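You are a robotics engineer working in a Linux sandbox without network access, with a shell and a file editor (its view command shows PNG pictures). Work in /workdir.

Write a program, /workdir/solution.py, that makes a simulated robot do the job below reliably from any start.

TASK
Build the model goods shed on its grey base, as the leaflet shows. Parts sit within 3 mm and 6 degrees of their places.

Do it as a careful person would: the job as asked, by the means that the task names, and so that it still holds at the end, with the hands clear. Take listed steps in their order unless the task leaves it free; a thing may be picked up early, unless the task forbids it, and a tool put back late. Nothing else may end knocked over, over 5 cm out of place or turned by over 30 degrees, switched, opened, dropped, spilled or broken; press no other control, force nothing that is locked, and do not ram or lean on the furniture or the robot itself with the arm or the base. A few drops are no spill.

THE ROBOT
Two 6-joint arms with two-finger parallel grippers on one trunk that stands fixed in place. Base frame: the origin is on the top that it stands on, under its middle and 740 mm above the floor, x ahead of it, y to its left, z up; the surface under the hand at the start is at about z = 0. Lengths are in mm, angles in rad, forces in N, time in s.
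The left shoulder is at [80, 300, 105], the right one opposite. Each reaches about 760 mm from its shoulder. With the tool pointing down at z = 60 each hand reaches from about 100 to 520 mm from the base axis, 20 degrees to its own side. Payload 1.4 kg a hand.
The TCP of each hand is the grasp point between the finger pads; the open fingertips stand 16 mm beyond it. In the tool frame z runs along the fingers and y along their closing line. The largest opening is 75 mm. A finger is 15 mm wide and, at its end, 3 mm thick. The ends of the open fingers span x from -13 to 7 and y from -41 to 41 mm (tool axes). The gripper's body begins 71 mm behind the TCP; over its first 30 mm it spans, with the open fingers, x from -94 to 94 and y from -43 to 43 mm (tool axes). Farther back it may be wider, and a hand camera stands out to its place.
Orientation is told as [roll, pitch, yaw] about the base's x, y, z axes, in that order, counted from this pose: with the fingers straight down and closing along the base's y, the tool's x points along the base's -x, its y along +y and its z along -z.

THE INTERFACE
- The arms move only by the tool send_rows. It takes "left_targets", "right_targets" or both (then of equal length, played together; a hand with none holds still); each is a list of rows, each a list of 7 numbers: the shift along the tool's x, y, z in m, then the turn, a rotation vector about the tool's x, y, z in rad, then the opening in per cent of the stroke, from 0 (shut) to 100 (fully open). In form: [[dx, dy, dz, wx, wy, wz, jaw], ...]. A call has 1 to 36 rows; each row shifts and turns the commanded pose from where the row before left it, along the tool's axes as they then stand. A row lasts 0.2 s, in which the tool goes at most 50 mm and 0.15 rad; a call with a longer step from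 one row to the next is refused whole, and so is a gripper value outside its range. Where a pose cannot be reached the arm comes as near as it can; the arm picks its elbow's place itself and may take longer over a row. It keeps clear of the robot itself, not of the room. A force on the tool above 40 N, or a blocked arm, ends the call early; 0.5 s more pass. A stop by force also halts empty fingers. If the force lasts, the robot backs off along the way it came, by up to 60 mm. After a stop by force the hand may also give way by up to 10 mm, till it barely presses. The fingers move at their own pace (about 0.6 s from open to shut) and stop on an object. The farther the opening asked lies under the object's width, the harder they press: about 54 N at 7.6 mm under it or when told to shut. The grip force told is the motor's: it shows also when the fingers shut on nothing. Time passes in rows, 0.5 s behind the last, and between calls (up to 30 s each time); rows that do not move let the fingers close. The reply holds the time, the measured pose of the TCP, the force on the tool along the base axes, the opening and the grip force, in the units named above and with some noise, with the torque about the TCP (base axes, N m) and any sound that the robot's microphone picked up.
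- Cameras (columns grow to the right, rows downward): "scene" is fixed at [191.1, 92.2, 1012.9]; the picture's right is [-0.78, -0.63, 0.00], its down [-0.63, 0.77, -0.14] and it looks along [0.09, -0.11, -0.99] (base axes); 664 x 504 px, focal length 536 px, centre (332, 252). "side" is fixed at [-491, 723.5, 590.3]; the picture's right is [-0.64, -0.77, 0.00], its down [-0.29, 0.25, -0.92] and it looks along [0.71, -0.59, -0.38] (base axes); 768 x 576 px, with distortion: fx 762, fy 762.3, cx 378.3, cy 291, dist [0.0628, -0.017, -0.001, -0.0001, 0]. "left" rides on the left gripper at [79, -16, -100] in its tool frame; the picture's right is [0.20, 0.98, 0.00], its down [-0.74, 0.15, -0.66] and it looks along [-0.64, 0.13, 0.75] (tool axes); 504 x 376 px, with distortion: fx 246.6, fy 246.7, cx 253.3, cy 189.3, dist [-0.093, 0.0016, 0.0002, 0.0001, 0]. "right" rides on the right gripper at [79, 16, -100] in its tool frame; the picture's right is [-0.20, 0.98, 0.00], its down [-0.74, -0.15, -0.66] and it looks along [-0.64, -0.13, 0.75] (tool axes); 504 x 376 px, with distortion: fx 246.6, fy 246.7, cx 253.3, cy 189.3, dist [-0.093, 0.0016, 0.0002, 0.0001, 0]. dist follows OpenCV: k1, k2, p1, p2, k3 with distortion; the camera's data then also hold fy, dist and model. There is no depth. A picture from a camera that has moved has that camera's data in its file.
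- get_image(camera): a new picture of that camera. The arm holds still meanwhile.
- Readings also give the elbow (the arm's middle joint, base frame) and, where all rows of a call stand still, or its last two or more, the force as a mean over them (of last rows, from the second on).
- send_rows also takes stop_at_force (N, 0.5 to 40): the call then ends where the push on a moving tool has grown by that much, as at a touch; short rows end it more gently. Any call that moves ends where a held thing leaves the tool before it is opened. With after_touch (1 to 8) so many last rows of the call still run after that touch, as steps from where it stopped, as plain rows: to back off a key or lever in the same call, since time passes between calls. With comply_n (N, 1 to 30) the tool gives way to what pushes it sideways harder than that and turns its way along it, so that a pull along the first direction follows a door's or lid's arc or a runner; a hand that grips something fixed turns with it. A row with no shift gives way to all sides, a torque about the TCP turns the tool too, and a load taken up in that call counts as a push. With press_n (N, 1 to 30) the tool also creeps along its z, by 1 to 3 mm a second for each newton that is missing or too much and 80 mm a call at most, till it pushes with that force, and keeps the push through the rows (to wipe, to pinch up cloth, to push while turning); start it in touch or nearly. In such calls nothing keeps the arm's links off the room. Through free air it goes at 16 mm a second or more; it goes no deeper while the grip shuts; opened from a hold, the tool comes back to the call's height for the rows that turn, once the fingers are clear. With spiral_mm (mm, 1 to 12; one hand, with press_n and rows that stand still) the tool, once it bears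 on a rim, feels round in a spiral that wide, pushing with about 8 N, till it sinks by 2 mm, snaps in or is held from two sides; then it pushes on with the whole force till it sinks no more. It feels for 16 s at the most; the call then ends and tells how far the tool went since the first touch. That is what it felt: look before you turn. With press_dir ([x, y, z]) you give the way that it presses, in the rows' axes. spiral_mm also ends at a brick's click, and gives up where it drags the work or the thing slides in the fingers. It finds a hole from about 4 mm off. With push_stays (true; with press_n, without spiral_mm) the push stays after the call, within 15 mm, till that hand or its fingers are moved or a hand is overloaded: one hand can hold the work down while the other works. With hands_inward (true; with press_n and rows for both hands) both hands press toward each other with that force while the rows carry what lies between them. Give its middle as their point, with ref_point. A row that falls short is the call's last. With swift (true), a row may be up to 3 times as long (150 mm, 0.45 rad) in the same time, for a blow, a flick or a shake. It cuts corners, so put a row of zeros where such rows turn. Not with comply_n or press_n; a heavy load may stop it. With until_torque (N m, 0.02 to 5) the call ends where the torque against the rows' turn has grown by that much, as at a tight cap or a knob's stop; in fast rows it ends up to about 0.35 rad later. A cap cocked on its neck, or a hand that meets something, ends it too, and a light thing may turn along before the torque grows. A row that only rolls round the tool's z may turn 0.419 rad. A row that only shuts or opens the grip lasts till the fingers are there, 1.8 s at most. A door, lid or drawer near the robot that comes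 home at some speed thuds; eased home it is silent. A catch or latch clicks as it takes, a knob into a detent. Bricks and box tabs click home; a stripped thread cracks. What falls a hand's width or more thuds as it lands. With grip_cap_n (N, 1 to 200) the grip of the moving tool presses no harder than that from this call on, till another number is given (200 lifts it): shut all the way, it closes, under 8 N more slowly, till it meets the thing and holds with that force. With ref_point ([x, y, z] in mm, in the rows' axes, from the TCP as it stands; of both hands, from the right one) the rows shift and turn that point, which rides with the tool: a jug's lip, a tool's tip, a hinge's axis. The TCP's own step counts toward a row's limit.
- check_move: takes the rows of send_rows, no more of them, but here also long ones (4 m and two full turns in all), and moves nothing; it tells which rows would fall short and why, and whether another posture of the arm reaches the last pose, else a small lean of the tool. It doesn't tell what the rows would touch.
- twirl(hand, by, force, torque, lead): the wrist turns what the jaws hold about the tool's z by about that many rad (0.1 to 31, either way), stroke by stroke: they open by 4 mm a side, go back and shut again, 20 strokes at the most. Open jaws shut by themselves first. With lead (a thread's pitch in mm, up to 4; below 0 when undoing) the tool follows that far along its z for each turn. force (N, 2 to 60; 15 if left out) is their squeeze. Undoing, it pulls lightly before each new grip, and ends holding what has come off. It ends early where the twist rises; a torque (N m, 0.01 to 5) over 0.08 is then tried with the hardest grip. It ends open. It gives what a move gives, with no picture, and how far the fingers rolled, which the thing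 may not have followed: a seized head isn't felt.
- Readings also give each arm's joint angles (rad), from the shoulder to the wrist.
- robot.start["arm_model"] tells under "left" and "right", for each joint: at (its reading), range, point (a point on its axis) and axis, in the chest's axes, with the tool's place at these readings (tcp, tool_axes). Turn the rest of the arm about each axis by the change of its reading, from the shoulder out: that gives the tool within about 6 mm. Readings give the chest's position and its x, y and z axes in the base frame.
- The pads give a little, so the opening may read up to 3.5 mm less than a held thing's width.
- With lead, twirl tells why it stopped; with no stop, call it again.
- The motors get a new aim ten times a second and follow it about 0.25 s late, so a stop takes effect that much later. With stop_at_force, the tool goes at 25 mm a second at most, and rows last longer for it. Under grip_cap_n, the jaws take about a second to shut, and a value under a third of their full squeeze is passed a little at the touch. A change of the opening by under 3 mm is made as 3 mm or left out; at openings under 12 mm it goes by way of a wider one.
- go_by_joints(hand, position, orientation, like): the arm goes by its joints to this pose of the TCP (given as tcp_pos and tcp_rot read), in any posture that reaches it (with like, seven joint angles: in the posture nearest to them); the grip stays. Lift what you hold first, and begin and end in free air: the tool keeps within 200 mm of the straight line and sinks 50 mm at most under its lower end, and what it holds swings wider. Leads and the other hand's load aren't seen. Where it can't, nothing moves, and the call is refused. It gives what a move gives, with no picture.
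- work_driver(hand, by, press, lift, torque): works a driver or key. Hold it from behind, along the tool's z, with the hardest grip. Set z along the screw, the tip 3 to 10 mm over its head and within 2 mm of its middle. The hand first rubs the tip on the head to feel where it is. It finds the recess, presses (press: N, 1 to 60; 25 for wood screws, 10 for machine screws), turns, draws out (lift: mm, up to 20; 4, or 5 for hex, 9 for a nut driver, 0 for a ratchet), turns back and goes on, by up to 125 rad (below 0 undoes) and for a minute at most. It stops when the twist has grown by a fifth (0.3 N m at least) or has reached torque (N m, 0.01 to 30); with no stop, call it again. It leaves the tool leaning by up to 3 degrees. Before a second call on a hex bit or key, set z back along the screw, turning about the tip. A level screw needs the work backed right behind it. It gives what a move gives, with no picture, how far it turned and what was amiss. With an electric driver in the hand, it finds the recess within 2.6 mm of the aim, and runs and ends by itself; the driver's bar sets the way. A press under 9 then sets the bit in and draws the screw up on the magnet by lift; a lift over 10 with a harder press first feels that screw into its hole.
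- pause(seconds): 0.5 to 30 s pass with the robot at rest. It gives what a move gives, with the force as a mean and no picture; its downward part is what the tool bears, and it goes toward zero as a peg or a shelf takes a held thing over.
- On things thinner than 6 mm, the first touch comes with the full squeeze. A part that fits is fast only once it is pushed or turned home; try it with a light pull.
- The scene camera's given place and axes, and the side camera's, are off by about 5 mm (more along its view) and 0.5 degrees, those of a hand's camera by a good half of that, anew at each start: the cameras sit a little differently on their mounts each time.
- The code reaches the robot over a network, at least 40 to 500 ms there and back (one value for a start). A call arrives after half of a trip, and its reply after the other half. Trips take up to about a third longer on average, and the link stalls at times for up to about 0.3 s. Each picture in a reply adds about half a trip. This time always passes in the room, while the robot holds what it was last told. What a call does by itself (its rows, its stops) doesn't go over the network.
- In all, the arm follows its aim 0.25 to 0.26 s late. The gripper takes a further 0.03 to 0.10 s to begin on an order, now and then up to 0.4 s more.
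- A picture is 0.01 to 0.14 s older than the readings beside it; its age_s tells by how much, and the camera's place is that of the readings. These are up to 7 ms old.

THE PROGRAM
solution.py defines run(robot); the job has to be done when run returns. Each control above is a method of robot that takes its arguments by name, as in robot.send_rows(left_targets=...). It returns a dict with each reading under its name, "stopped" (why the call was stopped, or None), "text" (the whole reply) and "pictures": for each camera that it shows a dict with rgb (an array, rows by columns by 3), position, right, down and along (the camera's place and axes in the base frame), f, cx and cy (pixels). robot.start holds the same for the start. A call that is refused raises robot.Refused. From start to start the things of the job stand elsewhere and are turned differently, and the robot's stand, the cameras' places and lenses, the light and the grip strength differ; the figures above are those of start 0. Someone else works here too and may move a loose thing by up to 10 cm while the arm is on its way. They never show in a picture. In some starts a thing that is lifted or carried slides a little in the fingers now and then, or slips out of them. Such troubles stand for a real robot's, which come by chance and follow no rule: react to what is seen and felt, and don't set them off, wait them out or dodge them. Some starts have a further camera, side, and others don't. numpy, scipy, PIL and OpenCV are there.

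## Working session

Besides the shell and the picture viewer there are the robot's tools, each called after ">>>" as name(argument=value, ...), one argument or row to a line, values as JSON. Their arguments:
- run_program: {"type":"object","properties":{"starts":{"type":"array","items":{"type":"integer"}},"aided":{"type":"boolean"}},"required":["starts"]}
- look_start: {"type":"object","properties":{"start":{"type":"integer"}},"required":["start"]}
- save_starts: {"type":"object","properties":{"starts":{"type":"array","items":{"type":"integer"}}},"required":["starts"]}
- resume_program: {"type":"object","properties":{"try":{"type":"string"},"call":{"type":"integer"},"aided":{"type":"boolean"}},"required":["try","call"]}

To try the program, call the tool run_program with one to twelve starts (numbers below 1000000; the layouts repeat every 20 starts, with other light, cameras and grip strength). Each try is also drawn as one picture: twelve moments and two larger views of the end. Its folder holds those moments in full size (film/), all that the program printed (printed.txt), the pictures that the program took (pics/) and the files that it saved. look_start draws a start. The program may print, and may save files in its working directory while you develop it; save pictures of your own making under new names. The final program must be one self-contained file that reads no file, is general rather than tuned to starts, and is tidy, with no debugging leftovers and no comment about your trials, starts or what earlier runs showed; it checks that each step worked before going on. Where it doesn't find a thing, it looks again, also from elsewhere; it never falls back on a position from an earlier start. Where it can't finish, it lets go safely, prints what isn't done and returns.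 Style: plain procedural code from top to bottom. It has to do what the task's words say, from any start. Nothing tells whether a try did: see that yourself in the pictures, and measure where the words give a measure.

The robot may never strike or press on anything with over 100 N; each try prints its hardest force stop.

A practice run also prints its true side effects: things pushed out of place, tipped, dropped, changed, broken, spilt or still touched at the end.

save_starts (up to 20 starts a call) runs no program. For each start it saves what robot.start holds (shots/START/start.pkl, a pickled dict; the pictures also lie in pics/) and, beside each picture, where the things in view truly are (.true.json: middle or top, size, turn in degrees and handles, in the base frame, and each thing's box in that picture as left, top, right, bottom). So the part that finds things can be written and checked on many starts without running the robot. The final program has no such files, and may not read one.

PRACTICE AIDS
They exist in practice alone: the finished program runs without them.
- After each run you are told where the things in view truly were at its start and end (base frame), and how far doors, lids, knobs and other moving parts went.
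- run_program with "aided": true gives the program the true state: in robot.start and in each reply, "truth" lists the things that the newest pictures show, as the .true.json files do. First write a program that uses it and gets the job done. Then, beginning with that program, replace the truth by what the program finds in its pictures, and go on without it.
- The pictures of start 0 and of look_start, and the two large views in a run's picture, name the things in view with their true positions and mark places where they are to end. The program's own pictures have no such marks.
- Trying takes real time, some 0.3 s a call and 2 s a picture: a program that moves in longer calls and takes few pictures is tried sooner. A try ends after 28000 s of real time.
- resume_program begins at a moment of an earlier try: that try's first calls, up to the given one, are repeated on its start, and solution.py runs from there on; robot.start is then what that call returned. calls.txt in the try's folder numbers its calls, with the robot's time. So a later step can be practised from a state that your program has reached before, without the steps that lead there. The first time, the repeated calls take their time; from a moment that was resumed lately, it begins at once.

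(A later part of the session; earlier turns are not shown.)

```bash
cd /workdir/dev; cat main_drop.py | tail -60; cat t85.sh; cat t85.py; cat mk.py
```

```text
import sys; sys.path.insert(0,'/workdir/dev')
from dv import *
import dv
RESUME=None
NDROPS=3
ARMED=[]
class Dropper:
    """opens the jaws once on the way"""
    def __init__(s,r): s.r=r;s.rng=np.random.default_rng(int(os.getcwd().split('start')[-1]))
    def __getattr__(s,k): return getattr(s.r,k)
    def send_rows(s,**k):
        for h in HANDS:
            rows=k.get(h+'_targets')
            if rows and ARMS[h]['held'] in ARMED and len(rows)>=12 and sys._getframe(3).f_code.co_name=='pass_through':
                    ARMED.remove(ARMS[h]['held']);j=int(s.rng.integers(1,max(min(len(rows)-6,27),2)));rows=rows[:j+2];say('NOTE DROP TEST',ARMS[h]['held'],j)
                    for r in rows[j:]: r[6]=min(100,(ARMS[h]['width']+14)/.75)
                    r=s.r.send_rows(**{h+'_targets':rows+[[0]*6+[rows[-1][6]]]*2+[[0]*7]*5});r['stopped']='test';return r
        return s.r.send_rows(**k)
def run(robot):
  robot=Dropper(robot);names=list(STEPS)
  p=np.array([{'post':.3,'roof':4,'beam':2,'window':.7,'gable':1}.get(kind_of(n),1) for n in names])
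  ARMED[:]=[str(n) for n in robot.rng.choice(names,NDROPS,replace=False,p=p/p.sum())];say('NOTE will drop',ARMED)
  try:
    if RESUME: ARMED.clear();restore(RESUME[0]);build(robot);[park(robot,h) for h in HANDS];print(undone())
    else: dv.run(robot)
    picture(robot,'scene')
    for n in ('chimney','vent','barrel','pot'):
        if FRAMES[n]['sure']: say('END',n,six(offset(nearest_seat(n),where(n,STEPS[n][0]))))
  finally: dump()
export OMP_NUM_THREADS=1; rm -f /tmp/j_*; A=(); B=(); i=0; for k in "$@"; do if ((i++%2)); then A+=($k); else B+=($k); fi; done
python t85.py ${A[@]} > /tmp/a.txt 2>&1 & python t85.py ${B[@]} > /tmp/b.txt 2>&1; wait
cat /tmp/a.txt /tmp/b.txt | sed 's/  */ /g' | cut -c1-200
python -c "
import glob,cv2
from camu import sheet
f=sorted(glob.glob('/tmp/j_*'));sheet([cv2.imread(x)[...,::-1].copy() for x in f],8,'/workdir/v/a.png',1,[x[7:9] for x in f])"
"""offline locate test on logged episodes"""
from t70 import *
import dv,re
dv.say=lambda *a:a[0]=='  judged' and os.environ.get('V') and print('    ',*a[3:6],a[6].round(),a[7].round(1))
def episodes():
    out=[]
    for d in sorted(glob.glob('/workdir/runs/0*/say.txt')):
        n=int(d.split('/')[-2][:3]);st=d.split('/')[-2].split('start')[1]
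        if n<int(os.environ.get('FROM',33)) or not os.path.exists(d[:-7]+'ck_0.pkl'): continue
        t0=None;prev=0
        for l in open(d):
            m=re.match(r'\[(\d+)\] +(\w+) ?(.*)',l)
            if not m: continue
            if m[2]=='found' and t0 is None: t0=prev
            if m[2]=='fit' and re.match(r'\d',m[3]) : prev=int(m[1])
            if m[2]=='locate' and t0 is not None:
                out.append((n,st,t0,int(m[1]),m[3].split(' ->')[0],'True' in l));t0=None
    return out
def dist(name,A,B):
    P=FRAMES[name]['form']['outline'];return min(length(apply(A@S,P)-apply(B,P)).mean() for S in symmetries(name))
def test(n,st,t0,t1,name,ok,most=4):
    v,i,L=scene_at(n,st,t0);enter_fixtures();j1=max(pics(n,st,t0,t1));truth=None
    if ok: load(L[j1+1]);truth=where(name)
    load(L[i]);last=where(name) if ok is not None else None;load(L[i]);FRAMES[name]['absent']=True
    last=LASTS.get((st,t0),last)
    clues=[clue(v,name)];views=[];out=[];t=time.time();keep=[]
    for j in range(i,min(j1,i+most)+1):
        if j>i:
            if L[j]['hand']=='scene': break
            v=load(L[j],0 if L[j]['fits'] else None);FRAMES[name]['absent']=True
            cam=where(v['camera']);clues.append(clue(v,name));keep.append((v,cam))
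        found=resting_poses(clues,name,round_the_mat(),last[:3,3],[])
        out.append(f'{found[0][0]:.2f}:'+(f'{dist(name,found[0][1],truth):.0f}/{min(dist(name,T,truth) for _,T in found):.0f}' if ok else f'{found[0][1][:3,3].round()}{found[0][1][:3,2].round(1)}'))
        if len(keep)>1:
            views=[]
            for k,(v,cam) in enumerate(keep[-3:]):
                put(f'lookout {k}',cam,spread(2,2,2,.4,.4,.4));views.append({**v,'camera':f'lookout {k}'})
            FRAMES[name].update(T=found[0][1],absent=False)
            if judge(views,name,[T for s,T in found if s>.6*found[0][0]]):
                out.append('JUDGED '+(f'{dist(name,where(name),truth):.1f}' if ok else '')+f' {where(name)[:3,3].round()} {where(name)[2,:3]}');FRAMES[name]['absent']=False
                for w in views[-2:]:
                    p=project(w,apply(where(name,w['camera']),FRAMES[name]['form']['outline']));r=int(np.ptp(p,axis=0).max()/2+10);p=((p.min(0)+p.max(0))/2).astype(int).clip(r,w['size']-r)
                    cv2.imwrite(f'/tmp/j_{K[0]:02d}_{w["camera"][-1]}.png',cv2.resize(overlay(w,[name],100/r,(p[0]-r,p[0]+r,p[1]-r,p[1]+r)),(200,200))[...,::-1])
                break
    print(n,st,t0,name,*out,f'{time.time()-t:.0f}s',flush=True)
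LASTS={}
if __name__=='__main__':
    E=episodes()
    if len(sys.argv)<2: print(list(enumerate(E)))
    for k in map(int,sys.argv[1:]):
        K=[k]
        try: test(*E[k])
        except Exception as e: print(E[k],repr(e))
"""strips the dev lines from src and writes final.py"""
import glob,re
out=[]
for f in sorted(glob.glob('/workdir/dev/src/[a-z]_*.py')):
    for l in open(f).read().splitlines():
        if re.search(r'\bsay\(|\bcheckpoint\(|# dev$',l): continue
        out.append(l)
s='\n'.join(out)+'\n';compile(s,'final','exec');open('/workdir/dev/final.py','w').write(s);print(len(out),'lines')
```

```bash
cd /workdir/dev/src; cat d_map.py e_vision.py f_arms.py g_plan.py
```

```text
# ---------------------------------------------------------------- the map

# Every thing, arm and camera is a frame with a pose in its parent. COV tells how sure all these
# poses are: each frame has six rows in it, and so has each set of an arm's joint errors.
FRAMES = {}
COV = np.zeros((330, 330))


def put(name, T, cov, parent=None, form=None):
    """Enters a frame anew, forgetting what was known of its pose."""
    frame = FRAMES.setdefault(name, {"rows": slice(6 * len(FRAMES), 6 * len(FRAMES) + 6), "form": form})
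    rows = frame["rows"]
    frame.update(T=T, parent=parent, gain=np.eye(len(COV))[rows], errors=np.zeros(6), absent=False, sure=False)
    COV[rows, :] = COV[:, rows] = 0
    COV[rows, rows] = cov


def loosen(name, cov):
    rows = FRAMES[name]["rows"]
    COV[rows, rows] += cov


def lineage(name):
    return [name] + lineage(FRAMES[name]["parent"]) if name else []


def where(name, seen_from=None):
    frame = FRAMES[name]
    T = where(frame["parent"]) @ frame["T"] if frame["parent"] else frame["T"]
    return inverse(where(seen_from)) @ T if seen_from else T


def things():
    return [name for name, frame in FRAMES.items() if frame["form"] and not any(FRAMES[other]["absent"] for other in lineage(name))]


def family(name):
    """A thing and all that stands on it."""
    return [other for other in things() if name in lineage(other)]


def scenery():
    """The things that do not ride on a hand."""
    return [name for name in things() if not set(lineage(name)) & set(HANDS)]


def rates(name, seen_from=None):
    """How the pose of a frame, as seen from another, changes with each row of the map."""
    total = np.zeros((6, len(COV)))
    for other in set(lineage(name)) ^ set(lineage(seen_from)):
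        X = where(name, other)
        back = X[:3, :3].T
        carried = np.block([[back, back @ np.cross(np.eye(3), X[:3, 3]).T], [np.zeros((3, 3)), back]])
        total += (1 if other in lineage(name) else -1) * carried @ FRAMES[other]["gain"]
    return total


def doubt(name, seen_from=None):
    """The deviations of the pose of a frame, as seen from another."""
    A = rates(name, seen_from)
    return np.sqrt(np.diag(A @ COV @ A.T))


def hang(name, parent):
    """From now on the frame moves with this parent."""
    A, rows = rates(name, parent), FRAMES[name]["rows"]
    COV[rows, :] = A @ COV
    COV[:, rows] = COV @ A.T
    FRAMES[name].update(T=where(name, parent), parent=parent)


def correct(step):
    """Nudges all frames and joint errors by their rows of this step."""
    for frame in FRAMES.values():
        frame["T"] = frame["T"] @ nudge(step[frame["rows"]])
        frame["errors"] = frame["errors"] + step[frame["rows"]]
    for hand in HANDS:
        place_arm(hand)


def learn(A, misses, cov):
    """Takes in that the quantities with the rates A are larger by these misses than mapped."""
    gain = COV @ A.T @ np.linalg.inv(A @ COV @ A.T + cov)
    COV[:] -= gain @ A @ COV
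    COV[:] = (COV + COV.T) / 2
    correct(gain @ misses)


def settle(name, T, deviations, seen_from=None):
    """Takes in that a frame has this pose, within these deviations in its own axes."""
    learn(rates(name, seen_from), offset(where(name, seen_from), T), spread(*deviations))


def remember():
    return COV.copy(), {name: dict(frame) for name, frame in FRAMES.items()}


def recall(memory):
    COV[:] = memory[0]
    for name, frame in memory[1].items():
        FRAMES[name].update(frame)


# ---------------------------------------------------------------- pictures and rays

POINT_DOUBT, LINE_DOUBT = 0.55, 0.2  # pixels
TONE_AXES = np.array([[0.58, 0.58, 0.58], [2.13, -2.13, 0], [1.23, 1.23, -2.46]], np.float32).T
GAMMA = 1.7  # on this scale of brightness a blurred edge is steepest where it truly lies
MODEL_DOUBT = spread(0.08, 0.08, 0.08, 0.05, 0.05, 0.05)


def camera_pose(picture):
    left, _, right = np.linalg.svd(np.c_[picture["right"], picture["down"], picture["along"]])
    return pose(left @ right, picture["position"])


def make_view(name, picture):
    rgb = picture["rgb"].astype(np.float32)
    return {"camera": name, "rgb": rgb, "size": np.array(rgb.shape[1::-1]), "slopes": {},
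            "focal": np.array([picture["f"], picture.get("fy", picture["f"])]),
            "centre": np.array([picture["cx"], picture["cy"]]),
            "dist": np.array(picture.get("dist", np.zeros(5)), float)}


def distort(view, xy):
    k1, k2, p1, p2, k3 = view["dist"]
    x, y = xy[..., 0], xy[..., 1]
    r2 = np.minimum(x * x + y * y, 3.0)
    gain = 1 + r2 * (k1 + r2 * (k2 + r2 * k3))
    return np.stack([x * gain + 2 * p1 * x * y + p2 * (r2 + 2 * x * x),
                     y * gain + 2 * p2 * x * y + p1 * (r2 + 2 * y * y)], -1)


def project(view, points):
    """The pixels of points that are given in the camera's axes."""
    return distort(view, points[..., :2] / np.maximum(points[..., 2:], 1.0)) * view["focal"] + view["centre"]


def rays(view, pixels):
    """The directions, in the camera's axes and with z = 1, of these pixels."""
    wanted = (pixels - view["centre"]) / view["focal"]
    xy = wanted.copy()
    for _ in range(12):
        xy += wanted - distort(view, xy)
    return np.concatenate([xy, np.ones_like(xy[..., :1])], -1)


def cast(C, directions, names):
    """What rays from the camera pose C meet first: depth, index into names, usual colour, and colours in light and in shade."""
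    count = len(directions)
    falling = directions @ C[2, :3]
    depth = np.where(falling < -1e-3, (-0.3 - C[2, 3]) / np.minimum(falling, -1e-3), 1e4)
    owner, paint, upward = np.full(count, -1), np.zeros(count, int), np.ones(count)
    for index, name in enumerate(names):
        form, T = FRAMES[name]["form"], where(name)
        local = inverse(T) @ C
        origin, ways = local[:3, 3], directions @ local[:3, :3].T + 1e-9
        a, b = (form["low"] - 0.1 - origin) / ways, (form["high"] + 0.1 - origin) / ways
        enter, leave = np.minimum(a, b).max(1), np.maximum(a, b).min(1)
        near = np.flatnonzero((enter < leave) & (leave > 0) & (enter < depth))
        if not len(near):
            continue
        normals = form["planes"][..., :3]
        rate = (ways[near] @ normals.reshape(-1, 3).T).reshape(len(near), *normals.shape[:2]) + 1e-12
        reach = -(normals @ origin + form["planes"][..., 3]) / rate
        entering = np.where(rate < 0, reach, -1e9)
        enter = entering.max(2)
        enter[(enter > np.where(rate > 0, reach, 1e9).min(2)) | (enter < 0)] = 1e9
        first, each = enter.argmin(1), np.arange(len(near))
        hit = enter[each, first] < depth[near]
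        face, chosen = entering[each, first].argmax(1)[hit], near[hit]
        depth[chosen], owner[chosen] = enter[each, first][hit], index
        paint[chosen] = form["paints"][first[hit]]
        upward[chosen] = normals[first[hit], face] @ T[2, :3]
    lit = np.clip(upward * 2, 0, 2).round()[:, None] / 2
    return depth, owner, PAINT_COLOURS[paint, 0] * lit + PAINT_COLOURS[paint, 1] * (1 - lit), PAINT_COLOURS[paint]


def tone(rgb):
    """Colours as brightness and two hues, on a scale where a step is the same in light and shade."""
    return np.log(rgb + 25.0) @ TONE_AXES


def bare_table(points):
    """Whether the table at these points is free of other people's work."""
    if "mat" not in FRAMES:
        return np.ones(len(points), bool)
    ahead, aside, _ = (points - where("mat")[:3, 3]).T
    return ((np.abs(aside) < 350) | (ahead < -175)) & (points[:, 0] > -30) & (points[:, 0] < 800)


def expected_edges(view, names, spacing=3.0):
    """The edge points of these things that the camera should see, with the colours on either side."""
    C, everything = where(view["camera"]), things()
    found = []
    for index, name in enumerate(names):
        strewn, T = FRAMES[name]["form"]["strewn"], inverse(C) @ where(name)
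        seen = apply(T, strewn[:, :3])
        pixels = project(view, seen)
        along = project(view, seen + 0.5 * strewn[:, 3:6] @ T[:3, :3].T) - pixels
        keep = (seen[:, 2] > 15) & (pixels > 3).all(1) & (pixels < view["size"] - 4).all(1)
        keep &= length(along) * seen[:, 2] > 0.08 * view["focal"][0]
        found.append(np.c_[np.full(len(seen), index), strewn[:, :3], seen, pixels, unit(along)[:, ::-1] * (1, -1), strewn[:, 6]][keep])
    found = np.concatenate(found)
    cells = np.c_[found[:, 0], found[:, 7:9] // spacing, found[:, 6] // 4, np.abs(found[:, 9]) // 0.25]
    found = found[np.unique(cells.astype(int) @ [10 ** 11, 10 ** 8, 10 ** 5, 10, 1], return_index=True)[1]]
    found = found[cast(C, found[:, 4:7] / found[:, 6:7], everything)[0] > found[:, 6] - 0.4]
    pixels, across = found[:, 7:9], found[:, 9:11]
    steps = np.array([-2.2, -0.15, 0.15, 2.2])[:, None, None]
    directions = rays(view, (pixels + steps * across).reshape(-1, 2))
    depth, owner, colour, extremes = cast(C, directions, everything)
    unknown = (owner < 0) & (depth > np.tile(found[:, 6], 4) + 80) & ~bare_table(apply(C, directions * depth[:, None]))
    owner, colour, extremes = owner.reshape(4, -1), colour.reshape(4, -1, 3), extremes.reshape(4, -1, 2, 3)
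    jumps = length(np.diff(colour, axis=0))
    own = np.array([everything.index(name) for name in names])[found[:, 0].astype(int)]
    shaded = np.where((owner == own)[..., None], extremes[:, :, 1], colour)
    changes = np.stack([tone(each[2]) - tone(each[1]) for each in (colour, extremes[:, :, 0], shaded)], 1)
    changes = np.where(length(changes)[..., None] > 0.25, changes, changes[:, :1])
    keep = (length(changes[:, 0]) > 0.6) & (jumps[1] > 2.5 * np.maximum(jumps[0], jumps[2])) & (owner[1:3] == own).any(0)
    keep &= ~unknown.reshape(4, -1).any(0)
    _, line, crowd = np.unique(found[keep, 0] * 1e4 + found[keep, 11], return_inverse=True, return_counts=True)
    return {"names": names, "index": found[keep, 0].astype(int), "points": found[keep, 1:4],
            "doubt": np.sqrt(POINT_DOUBT ** 2 + crowd[line] * LINE_DOUBT ** 2),
            "across": across[keep], "changes": changes[keep].astype(np.float32)}


def edge_pixels(view, edges):
    """The pixels of the edge points, and how they move with small nudges of their things."""
    names, each = edges["names"], np.arange(len(edges["index"]))
    T = np.array([where(name, view["camera"]) for name in names])[edges["index"]]
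    seen = apply(T, edges["points"][:, None])[:, 0]
    pixels = project(view, seen)
    shifts = np.stack([(project(view, seen + 0.01 * T[:, :3, k]) - pixels) / 0.01 for k in range(3)], -1)
    moves = np.zeros((len(each), len(names), 2, 6))
    moves[each, edges["index"]] = np.concatenate([shifts, np.cross(edges["points"][:, None], shifts)], -1)
    return pixels, moves.transpose(0, 2, 1, 3).reshape(len(each), 2, 6 * len(names))


def freedom(view, names):
    """How far these things may be off in the picture, as a root of their covariance, and the
    step of the map that goes with each of its columns."""
    A = np.concatenate([rates(name, view["camera"]) for name in names])
    root = np.linalg.cholesky(A @ COV @ A.T + np.kron(np.eye(len(names)), MODEL_DOUBT))
    return A, root, COV @ np.linalg.solve(root, A).T


def sample(image, pixels):
    pixels = pixels.astype(np.float32)
    return cv2.remap(image, pixels[..., 0], pixels[..., 1], cv2.INTER_LINEAR, borderMode=cv2.BORDER_REPLICATE)


def slopes(view, blur):
    """The change of tone along x and y over about four blur widths."""
    if blur not in view["slopes"]:
        soft = cv2.GaussianBlur(tone(view["rgb"]), (0, 0), blur)
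        view["slopes"][blur] = [cv2.Sobel(soft, cv2.CV_32F, dx, 1 - dx, scale=np.hypot(blur, 1.2) * 2.5 / 8) for dx in (1, 0)]
    return view["slopes"][blur]


def likeness(change, wanted):
    """From 0 to 1: how well changes of tone match the wanted ones in direction and size."""
    size = length(wanted)
    along = (change * wanted).sum(-1) / size
    aside = np.maximum((change * change).sum(-1) - along * along, 0)
    return np.clip(along / np.maximum(0.6 * size, 0.36), 0, 1) / (1 + aside / (0.2 + 0.12 * along * along))


def search(view, names):
    """The step of the map, within its doubt, that brings these things roughly onto the picture."""
    edges = expected_edges(view, names, 5.0)
    if len(edges["index"]) < 8:
        return np.zeros(len(COV))
    weights = 1 / np.sqrt(np.bincount(edges["index"])[edges["index"]] + 30.0)
    some = RANDOM.choice(len(weights), min(len(weights), 220), replace=False, p=weights / weights.sum())
    edges = {key: value if key == "names" else value[some] for key, value in edges.items()}
    pixels, moves = edge_pixels(view, edges)
    _, root, steps = freedom(view, names)
    moves = moves.reshape(-1, len(root)) @ root
    _, sizes, axes = np.linalg.svd(moves / np.sqrt(len(pixels)), full_matrices=False)
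    axes, sizes = axes[sizes > 0.25], sizes[sizes > 0.25]
    if not (sizes > 0.8).any():
        return np.zeros(len(COV))
    moves, wanted = moves @ axes.T, edges["changes"][:, 0]
    across = edges["across"].astype(np.float32)
    tries = RANDOM.normal(size=(1200, len(sizes))) * np.where(np.arange(len(sizes)) < 3, 1.3, 0.6)
    tries[0] = 0
    for blur in (4.0, 4.0, 2.5, 2.5, 1.5, 1.5, 1.0):
        if blur > 1.5 and blur > 0.8 * sizes[0]:
            continue
        spots = pixels + (tries @ moves.T).reshape(len(tries), -1, 2)
        dx, dy = slopes(view, blur)
        change = sample(dx, spots) * across[:, :1] + sample(dy, spots) * across[:, 1:]
        score = likeness(change, wanted).mean(1) - 0.004 * (tries ** 2).sum(1)
        best = tries[np.argsort(-score)[:12]]
        tries = np.repeat(best, 30, axis=0)
        tries += RANDOM.normal(size=tries.shape) * np.minimum(0.55 * blur / sizes, 0.6)
        tries[::30] = best
    return steps @ axes.T @ best[0]


def measure(view, edges, pixels, reach):
    """For each edge point, how far across it the picture's own edge lies, and how alike that is."""
    across, steps = edges["across"], np.arange(-reach - 2, reach + 2.1, 0.5)
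    spots = pixels[:, None] + steps[:, None] * across[:, None]
    along = across[:, None, ::-1] * (1, -1)
    line = sum(sample(view["rgb"], spots + k * along) for k in (-1.3, 0, 1.3)) / 3
    tones, line = tone(line), (line / 255) ** GAMMA
    alike = likeness((tones[:, 8:] - tones[:, :-8])[:, None], edges["changes"][:, :, None]).max(1)
    rise, way = line[:, 4:] + line[:, 3:-1] - line[:, 1:-3] - line[:, :-4], unit(line[:, 8:] - line[:, :-8])
    before, middle, after = [(rise[:, k:k + way.shape[1]] * way).sum(2) for k in (1, 2, 3)]
    worth = alike * ((middle >= before) & (middle > after))
    worth *= np.clip(middle / ((middle * alike).max(1, keepdims=True) + 1e-4), 0, 1) ** 0.5
    steps, each = steps[4:-4], np.arange(len(pixels))
    k = (worth * np.exp(-0.5 * (steps / (0.6 * reach)) ** 2)).argmax(1)
    between = 0.5 * (before - after)[each, k] / np.minimum((before - 2 * middle + after)[each, k], -1e-3)
    return steps[k] + 0.5 * np.clip(between, -1, 1), worth[each, k]
< truncated lines 319-459 >
... FRICTION + 0.004
    room = np.minimum(np.minimum(q, read - lead) - LOWEST, HIGHEST - np.maximum(q, read + lead))
    return np.nan_to_num(room.min(-1), nan=-1.0)


def take_joints(hand, read):
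    """Takes in new joint readings; what the error model misses fades as the posture changes."""
    arm, rows = ARMS[hand], FRAMES[hand]["rows"]
    way = length(read - arm["read"])
    if way > 0.003:
        kept = np.exp(-way / 0.8)
        FRAMES[hand]["T"] = nudge(kept * offset(np.eye(4), FRAMES[hand]["T"]))
        COV[rows, :] *= kept
        COV[:, rows] *= kept
        loosen(hand, (1 - kept ** 2) * UNMODELLED + JITTER)
    arm["read"] = read
    place_arm(hand)


def read_pose(reply, hand):
    turned = Rotation.from_euler("xyz", reply[hand + "_tcp_rot"]).as_matrix()
    return pose(turned, reply[hand + "_tcp_pos"]) @ DOWN


def take_readings(reply):
    for hand, arm in ARMS.items():
        take_joints(hand, joints_for(inverse(foot_of(hand)) @ read_pose(reply, hand)))
        arm["opening"] = reply[hand + "_opening"]
        if arm["held"] and arm["opening"] < 0.7 * arm["width"] - 1.5:
            say("NOTE dropped", arm["held"], where(arm["held"])[:3, 3], reply["stopped"])
            hang(arm["held"], None)
            FRAMES[arm["held"]].update(absent=True, sure=False)
            arm["held"] = None
        for side in (-1, 1):
            put(f"{hand} finger {side}", at(y=side * arm["opening"] / 2), spread(0, 0.3, 0, 0, 0, 0), hand, FINGERS[side])


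def enter_arms(start):
    for hand in HANDS:
        T = read_pose(start, hand)
        ARMS[hand] = {"read": joints_for(inverse(foot_of(hand)) @ T), "side": np.zeros(6), "bias": np.zeros(6), "band": FRICTION,
                      "jaw": STROKE, "held": None}
        for kind, sizes in ERROR_KINDS.items():
            put(f"{hand} {kind}", np.eye(4), np.diag(np.square(sizes)))
        put(hand + " foot", foot_of(hand), spread(20, 20, 20, 0.4, 0.4, 0))
        put(hand + " arm", np.eye(4), np.zeros((6, 6)), hand + " foot")
        put(hand, np.eye(4), UNMODELLED, hand + " arm")
        put(hand + " grip", np.eye(4), np.zeros((6, 6)), hand)
        put(hand + " camera", inverse(T) @ camera_pose(start["pictures"][hand]), spread(2.2, 2.2, 2.8, 0.3, 0.3, 0.3), hand)
    take_readings(start)
    for hand in HANDS:
        settle(hand, where(hand), (6, 6, 6, 30, 30, 30))


# ---------------------------------------------------------------- moving

def set_aim(robot, hand):
    """Makes the pose that the arm reads its commanded pose, from which the next rows count."""
    arm = ARMS[hand]
    arm["aim"] = np.clip(arm["read"], LOWEST + 0.01, HIGHEST - 0.01)
    T = foot_of(hand) @ links(arm["aim"])[3] @ DOWN
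    try:
        take_readings(robot.go_by_joints(hand=hand, position=T[:3, 3].tolist(),
                                         orientation=Rotation.from_matrix(T[:3, :3]).as_euler("xyz").tolist()))
    except robot.Refused:
        pass


def send_aims(robot, hand, aims, rest, **options):
    """Plays these joint aims as rows. False if the robot ended that early."""
    arm, rows = ARMS[hand], []
    jaw = float(np.clip(arm["jaw"] / STROKE, 0, 1) * 100)
    for aim in aims:
        T = links(np.linspace(arm["aim"], aim, 9))[3]
        count = int(max(max(length(step[:3]) / 42, length(step[3:]) / 0.13) for step in map(offset, T, T[1:])) * 8) + 1
        T = links(np.linspace(arm["aim"], aim, count + 1))[3]
        rows += [[*(step * (0.001, 0.001, 0.001, 1, 1, 1)).tolist(), jaw] for step in map(offset, T, T[1:])]
        arm["aim"] = aim
    rows += [[0.0] * 6 + [jaw]] * rest
    for first in range(0, len(rows), 36):
        reply = robot.send_rows(**{hand + "_targets": rows[first:first + 36]}, **options)
        take_readings(reply)
        if reply["stopped"] or "out of reach" in reply["text"]:
            set_aim(robot, hand)
            return False
    return True


def friction(hand, q):
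    return ARMS[hand]["band"] + LOADED_FRICTION * np.abs(error_sizes(q, 0)["sag"])


def aims_along(hand, path):
    """The aims that lead the true joints along a path: each leads its joint by the friction."""
    arm = ARMS[hand]
    here, aim, aims = arm["q"], arm["aim"], []
    for q in path:
        moves = np.abs(q - here) > 0.0015
        side, band = np.where(moves, np.sign(q - here), arm["side"]), friction(hand, q)
        lead = side * band + arm["bias"] - joint_errors(hand, q - arm["q"] + arm["read"], side)
        if (side != arm["side"]).any():
            aims.append(np.where(moves, here + lead - 0.15 * side * band, aim))
        here, aim, arm["side"] = np.where(moves, q, here), np.where(moves, q + lead, aim), side
        aims.append(aim)
    return np.clip(aims, LOWEST + 0.003, HIGHEST - 0.003)


def follow(robot, hand, path, rest=3, free=True):
    """Leads the arm along a path of true joint angles; in free air, learns how far it trails."""
    arm = ARMS[hand]
    before = arm["read"]
    done = len(path) > 0 and not np.isnan(path).any() and send_aims(robot, hand, aims_along(hand, path), rest)
    if done and free and rest > 1:
        trailed = np.clip(arm["aim"] - arm["read"] - arm["side"] * friction(hand, arm["q"]) - arm["bias"], -0.008, 0.008)
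        stuck = np.abs(arm["read"] - before) < 0.003
        arm["bias"] = arm["bias"] + np.where(stuck, 0.5 * (trailed * arm["side"] > 0), 0.2) * trailed
        arm["band"] = np.clip(arm["band"] + 0.08 * ~stuck * trailed * arm["side"], FRICTION - 0.003, FRICTION + 0.005)
    return done


def line(hand, A, B, step=12.0):
    """The joint angles along a straight line of the TCP, without its first pose."""
    way = offset(A, B)
    count = int(max(length(way[:3]) / step, length(way[3:]) / 0.08)) + 1
    return joints_at(hand, np.array([A @ nudge(way * k / count) for k in range(1, count + 1)]))


def go_straight(robot, hand, T, step=12.0, **options):
    return follow(robot, hand, line(hand, where(hand), T, step), **options)


def set_jaws(robot, hand, opening, **options):
    ARMS[hand]["jaw"] = opening
    return send_aims(robot, hand, [], 2, **options)


# ---------------------------------------------------------------- keeping clear

def finger_balls():
    """Balls (x, y, z, radius) that fill the finger on the +y side, with its pad at y = 0."""
    heights, backs, thicknesses = np.array(FINGER_SECTIONS[::-1])[:, [0, 2, 4]].T
    balls = []
    for z in (13.5, 8, 1, -7, -16, -27, -40, -55, -72):
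        radius = max(np.interp(z, heights, thicknesses) / 2, 2.0)
        front, back = 7.5 - radius, np.interp(z, heights, backs) + 0.7 * radius
        count = int((front - back) / max(8.0, 1.6 * radius)) + 2
        balls += [(x, radius, z, radius) for x in np.linspace(back, front, count)]
    return np.array(balls)


FINGER_BALLS = finger_balls()
BODY_BALLS = np.array([(x, y, -80, 22) for x in (-72, -44, -14) for y in (-25, 0, 25)]
                      + [(x, -6 - x / 8, -122 + x / 8, 10) for x in range(0, 70, 13)]
                      + [(-44, 0, -125, 32), (-44, 0, -166, 34), (85, -17, -109, 21)])
LINK_BALLS = [np.array(balls, float) for balls in (
    [(0, 0, z, 42) for z in (90, 150, 210, 264)],
    [(-30, 0, z, 40) for z in (40, 100, 160, 220)],
    [(0, 0, WRIST, 42), (0, 0, 35, 36), (62, 0, 18, 40)])]
# The robot stops the arm about where these balls round the hand's body and each finger meet these round the arm's foot.
GUARDED_BODY = np.array([(98, -20, -108, 29), (88, -22, -59, 13), (-76, 25, -63, 41), (-76, -25, -63, 41)])
GUARDED_FINGER = np.array([(-14, -5, -54, 53), (-3, -6, 1, 34)])
GUARDED_FOOT = np.array([(2, 0, -12, 45), (-15, 0, -53, 48), (14, 66, -67, 15), (14, -66, -67, 15)])
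FIXTURES = {}


def hand_balls(hand, openings):
    fingers = np.concatenate([FINGER_BALLS + (0, opening / 2, 0, 0) for opening in openings])
    return np.concatenate([fingers, fingers * (1, -1, 1, 1), BODY_BALLS * (1, HANDS[hand], 1, 1)])


def moved_hull(planes, T):
    normals = planes[:, :3] @ T[:3, :3].T
    return np.c_[normals, planes[:, 3] - normals @ T[:3, 3]]


def hulls_of(names):
    return [moved_hull(planes, where(name)) for name in names for planes in FRAMES[name]["form"]["hulls"]]


def obstacles(hand, skip=()):
    """The planes of the convex hulls that this arm must keep clear of, apart from these things. The table comes first."""
    fixed = [hull for name, hulls in FIXTURES.items() if name != hand for hull in hulls]
    return fixed + hulls_of([name for name in scenery() if name not in ("mat", *skip)])


def gaps(centres, radii, hulls):
    """For each set of balls, the least gap to these hulls."""
    points = centres.reshape(-1, 3).T.astype(np.float32)
    least = np.full(points.shape[1], 1e3, np.float32)
    for planes in hulls:
        planes = planes.astype(np.float32)
        least = np.minimum(least, (planes[:, :3] @ points + planes[:, 3:]).max(0))
    return (least.reshape(centres.shape[:-1]) - radii).min(-1, initial=1e3)


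def arm_balls(hand, q, balls):
    """The centres, at each of these joint angles, and the radii of these balls on the tool and of those on the links."""
    *arm, tool = [where(hand + " foot") @ T for T in links(q)]
    centres = [apply(T, some[:, :3]) for T, some in zip([tool @ FRAMES[hand]["T"], *arm], [balls, *LINK_BALLS])]
    return np.concatenate(centres, -2), np.concatenate([balls, *LINK_BALLS])[:, 3]


def guard_gap(hand, q, opening):
    """How far the arm is from being stopped. An overlap counts for little: the border is blurred, and trying is harmless."""
    finger = GUARDED_FINGER + (0, opening / 2, 0, 0)
    balls = np.concatenate([GUARDED_BODY * (1, HANDS[hand], 1, 1), finger, finger * (1, -1, 1, 1)])
    centres = apply(links(q - FRAMES[hand + " zero"]["errors"])[3], balls[:, :3])
    gap = (length(centres[..., None, :] - GUARDED_FOOT[:, :3]) - balls[:, 3:] - GUARDED_FOOT[:, 3]).min((-1, -2)) - 4
    return np.maximum(gap, gap / 4)


def clearance(hand, q, openings, hulls, load=None):
    """The least gap, at each of these joint angles, between the room and the arm with its load,
    which is given as points in the tool's axes."""
    balls = hand_balls(hand, openings)
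    if load is not None:
        balls = np.concatenate([np.c_[load, np.zeros(len(load))], balls])
    centres, radii = arm_balls(hand, q, balls)
    body = slice(len(balls) - len(BODY_BALLS), len(balls))
    upper_arm = centres[..., None, len(balls):len(balls) + 4, :]
    own = (length(centres[..., body, None, :] - upper_arm).min(-1) - 45 - radii[body]).min(-1)
    beyond_shoulder = np.arange(len(radii)) != len(balls)
    return np.minimum(np.minimum(own, guard_gap(hand, q, max(openings))), gaps(centres[..., beyond_shoulder, :], radii[beyond_shoulder], hulls))


def load_of(hand):
    name = ARMS[hand]["held"]
    return apply(where(name, hand), FRAMES[name]["form"]["outline"]) if name else None


def ways_out(q):
    """Postures to pass next to this one: raised by more and more, or drawn back along the fingers."""
    back = joints_for(links(q)[3] @ at(z=-50))
    return [q - (0, lift, 0, 0, 0, 0) for lift in (0, 0.12, 0.25, 0.45)] + ([] if np.isnan(back).any() else [back])


def legs(corners):
    """About how far the hand goes from each of these postures to the next."""
    return length(np.diff(corners, axis=-2) * (330, 330, 330, 200, 200, 100)) + 1e-6


def postures_along(corners, ways):
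    """The postures that lie so far along the legs between these corners."""
    sizes = legs(corners)[..., None, :]
    return corners[..., :1, :] + np.clip((ways[..., None] - np.cumsum(sizes, -1)) / sizes + 1, 0, 1) @ np.diff(corners, axis=-2)


def route(hand, goal):
    """Joint angles that lead to the goal, clear of the room but low with a load, and slowly at either end; None if none do."""
    start, hulls, load = ARMS[hand]["q"], obstacles(hand), load_of(hand)
    openings = [max(ARMS[hand]["opening"], ARMS[hand]["jaw"])]
    ends = clearance(hand, np.array([start, goal]), openings, hulls, load)
    tries, best = np.array(list(itertools.product([start], ways_out(start), ways_out(goal), [goal]))), None
    for _ in range(12):
        total = legs(tries).sum(1)
        ways = total[:, None] * np.sin(np.linspace(0, np.pi / 2, 56)) ** 2
        q = postures_along(tries, ways)
        wanted = np.minimum(np.minimum(ends[0] + 0.25 * ways, ends[1] + 0.25 * (total[:, None] - ways)) - 2, 25)
        lack = ((wanted - clearance(hand, q, openings, hulls, load)) / (1 + np.maximum(wanted, 0) / 8)).max(1)
        heights = links(q)[3][..., 2, 3] * (load is not None)
        climb = heights.max(1) - heights[0, [0, -1]].max()
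        cost = total + 2 * climb + 300 * np.maximum(lack, 0) + 1e4 * (room_in_joints(hand, tries[:, 1:3]).min(1) < -0.03)
        k = cost.argmin()
        if best is None or cost[k] < best[0]:
            best = cost[k], lack[k], climb[k], tries[k]
        if best[1] < 0.4 and best[2] < 50:
            break
        tries = np.repeat([best[3]], 24, axis=0)
        tries[:, 1:3] += RANDOM.normal(size=(24, 2, 6)) * (0.12, 0.15, 0.2, 0.2, 0.1, 0.2) * RANDOM.uniform(0.05, 1.3, (24, 2, 1))
    say("  carry" if load is not None else "  way", ARMS[hand]["held"], ends.round(), round(best[1], 1), round(best[2]))
    marks = np.cumsum(legs(best[3]))
    slowly = np.array([way for way in (4, 12, 25, 45, 70, 100) if way < marks[-1] / 2])
    return postures_along(best[3], np.sort(np.r_[marks[:2], marks, slowly, marks[-1] - slowly])) if best[1] < 2.5 else None


def pass_through(robot, hand, goal):
    """Brings the arm to these joint angles, clear of the room; a move that ends early is planned anew."""
    for _ in range(3):
        set_aim(robot, hand)
        path = None if np.isnan(goal).any() else route(hand, goal)
        if path is not None and follow(robot, hand, path):
            return True
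    return False


def park(robot, hand, heading=2.3):
    """Raises the arm and swings it out by this angle to its side, where it is out of the way."""
    parked = np.array([heading * HANDS[hand], -0.1, 1.4, 1.3, 0.0, 0.0])
    return np.abs(ARMS[hand]["q"] - parked).max() < 0.2 or pass_through(robot, hand, parked)


def travel(robot, hand, goal):
    return all(park(robot, other) for other in HANDS if other != hand) and pass_through(robot, hand, goal)


def enter_fixtures():
    """The table, the arms' columns and the trunk with its pole, which leans backward."""
    FIXTURES["table"] = [np.array([[0, 0, 1.0, -0.5]])]
    FIXTURES["trunk"] = [drum(52, (0, 110), "lead", sides=10)["planes"],
                         solid([(x - back, y, z) for x in (-30, 30) for y in (-30, 30) for back, z in ((0, 90), (190, 640))], "lead")["planes"]]
    FIXTURES["columns"] = [moved_hull(part["planes"], at(FOOT[0], FOOT[1] * side)) for side in HANDS.values()
                           for part in (drum(45, (0, 140), "lead", sides=10), block(70, 204, (0, 8), "lead"))]
    for hand in HANDS:
        FIXTURES[hand] = [moved_hull(drum(75, (0, 430), "lead", sides=10)["planes"], at(*foot_of(hand)[:2, 3]))]
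```

```bash
cd /workdir/dev/src; sed -n 212,275p e_vision.py; cat h_find.py | head -60
```

```text
    steps, each = steps[4:-4], np.arange(len(pixels))
    k = (worth * np.exp(-0.5 * (steps / (0.6 * reach)) ** 2)).argmax(1)
    between = 0.5 * (before - after)[each, k] / np.minimum((before - 2 * middle + after)[each, k], -1e-3)
    return steps[k] + 0.5 * np.clip(between, -1, 1), worth[each, k]


def agreement(view, name):
    """From 0 to 1: how closely the edges of a thing lie on the picture's, with short edges weighing as much as long ones."""
    edges = expected_edges(view, [name])
    if len(edges["index"]) < 12:
        return 0.0
    misses, worth = measure(view, edges, edge_pixels(view, edges)[0], 2.5)
    return np.average(np.minimum(2 * worth, 1) * np.exp(-0.5 * (misses / 0.8) ** 2), weights=edges["doubt"] ** -2)


def resemblance(view, name):
    """From -1 to 1: how well the pattern on a thing goes with the picture's, whatever the light."""
    C, names = where(view["camera"]), things()
    pixels = project(view, apply(where(name, view["camera"]), FRAMES[name]["form"]["outline"]))
    low, high = np.clip([pixels.min(0) - 2, pixels.max(0) + 3], (0, 0), view["size"]).astype(int)
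    grid = pixel_grid(low, high, 1)
    if min(grid.shape[:2]) < 5:
        return 0.0
    _, owner, colours, _ = cast(C, rays(view, grid.reshape(-1, 2)), names)
    inside = cv2.erode((owner == names.index(name)).reshape(grid.shape[:2]).astype(np.float32), np.ones((3, 3)))

    def pattern(rgb):
        fine, coarse = [cv2.GaussianBlur(tone(rgb) * inside[..., None], (0, 0), blur) / (cv2.GaussianBlur(inside, (0, 0), blur)[..., None] + 1e-6)
                        for blur in (0.8, 5.0)]
        return unit((fine - coarse)[inside > 0].ravel())

    return pattern(view["rgb"][low[1]:high[1], low[0]:high[0]]) @ pattern(colours.reshape(*inside.shape, 3))


def fit(view, names):
    """Corrects the map till the edges of these things lie on the picture's.

    Returns, for each thing, how many edge points should show and which share of them does.
    """
    before, done = remember(), search(view, names)
    correct(done)
    for reach, softness in ((5.0, 1.5), (3.5, 0.8), (2.5, 0.5)):
        edges = expected_edges(view, names)
        if not len(edges["index"]):
            recall(before)
            return {name: (0, 0.0) for name in names}
        pixels, moves = edge_pixels(view, edges)
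        misses, worth = measure(view, edges, pixels, reach)
        A, root, steps = freedom(view, names)
        moves = np.einsum("nc,nck->nk", edges["across"], moves)
        wanted, moves = misses + moves @ (A @ done), moves @ root
        for width in softness * np.array([3, 2, 1.4, 1, 1]):
            weights = (worth / edges["doubt"] / (1 + (misses / width) ** 2)) ** 2
            known = np.eye(len(root)) + (moves.T * weights) @ moves
            best = np.linalg.solve(known, moves.T @ (weights * wanted))
            misses = wanted - moves @ best
        correct(steps @ best - done)
        done = steps @ best
    COV[:] -= steps @ (np.eye(len(root)) - np.linalg.inv(known)) @ steps.T
    counts = np.bincount(edges["index"], minlength=len(names))
    shown = np.bincount(edges["index"], (np.abs(misses) < 1.0) & (worth > 0.3), len(names))
    return dict(zip(names, zip(counts, shown / np.maximum(counts, 1))))


# ---------------------------------------------------------------- finding things

WORK_AREA = np.array([(0.0, -760.0), (660.0, 760.0)])
COLOUR_DOUBT = np.array([0.7, 0.28, 0.28], np.float32)


def mismatch(tones, wanted):
    """From 0 to about 2: how unlike these tones are."""
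    return 0.5 * np.log1p(np.square((tones - wanted) / COLOUR_DOUBT).sum(-1))


def pixel_grid(low, high, stride):
    """The middles of the squares of stride by stride pixels, from the low square up to the high one."""
    return (np.stack(np.meshgrid(np.arange(low[0], high[0]), np.arange(low[1], high[1])), -1) + 0.5) * stride - 0.5


def exposed(colours, gain):
    """The tones that usual colours get in a picture with this gain for red, green and blue."""
    return tone(np.minimum((colours + 25.0) * gain - 25, 255)).astype(np.float32)


def colour_gain(rgb, choices):
    """The gain under which most pixels show their colour of one of the choices, and each choice shows."""
    def worth(gain):
        return sum(np.exp(-4 * mismatch(tone(rgb), exposed(colours, gain))).sum() ** 0.5 for colours in choices)

    best = max(np.concatenate([((rgb + 25) / (colours + 25))[::len(rgb) // 40 + 1] for colours in choices]), key=worth)
    for size in (0.06, 0.03):
        best = max([best, *best * np.exp(RANDOM.normal(0, size, (25, 1)) + RANDOM.normal(0, size / 4, (25, 3)))], key=worth)
    return best


def compare(view, names, stride):
    """The picture's tones, how badly these things explain them, how high those stand there, and the colour gain."""
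    C, size = where(view["camera"]), view["size"] // stride
    directions = rays(view, pixel_grid((0, 0), size, stride).reshape(-1, 2))
    depth, _, colours, _ = cast(C, directions, names)
    points = apply(C, directions * depth[:, None])
    rgb = cv2.resize(view["rgb"][:size[1] * stride, :size[0] * stride], size, interpolation=cv2.INTER_AREA)
    inside = np.flatnonzero(((points[:, :2] > WORK_AREA[0]) & (points[:, :2] < WORK_AREA[1])).all(1))
    some = RANDOM.choice(inside, 3000) if len(inside) else np.arange(len(points))
    choices = [colours[some]] if "mat" in names else [colours[some], np.array(PAINTS["mat"][0])]
    gain = colour_gain(rgb.reshape(-1, 3)[some], choices)
    tones = tone(rgb)
    return (tones, mismatch(tones, exposed(colours, gain).reshape(tones.shape)), points[:, 2].reshape(tones.shape[:2])), gain


def slide(view, name, compared, gain, stride, reach):
    """Slides the likeness of a thing over the picture by up to so many squares.

    Returns how much better, up to 1, it explains the picture at its best, and the shift on the table to there.
    """
    C, names = where(view["camera"]), family(name)
    outline = np.concatenate([apply(where(other), FRAMES[other]["form"]["outline"]) for other in names])
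    pixels = np.clip(project(view, apply(inverse(C), outline)), -0.2 * view["size"], 1.2 * view["size"]) / stride
    low, high = pixels.min(0).astype(int) - 5, pixels.max(0).astype(int) + 7
    grid = pixel_grid(low, high, stride)
    _, owner, colour, _ = cast(C, rays(view, grid.reshape(-1, 2)), names)
```

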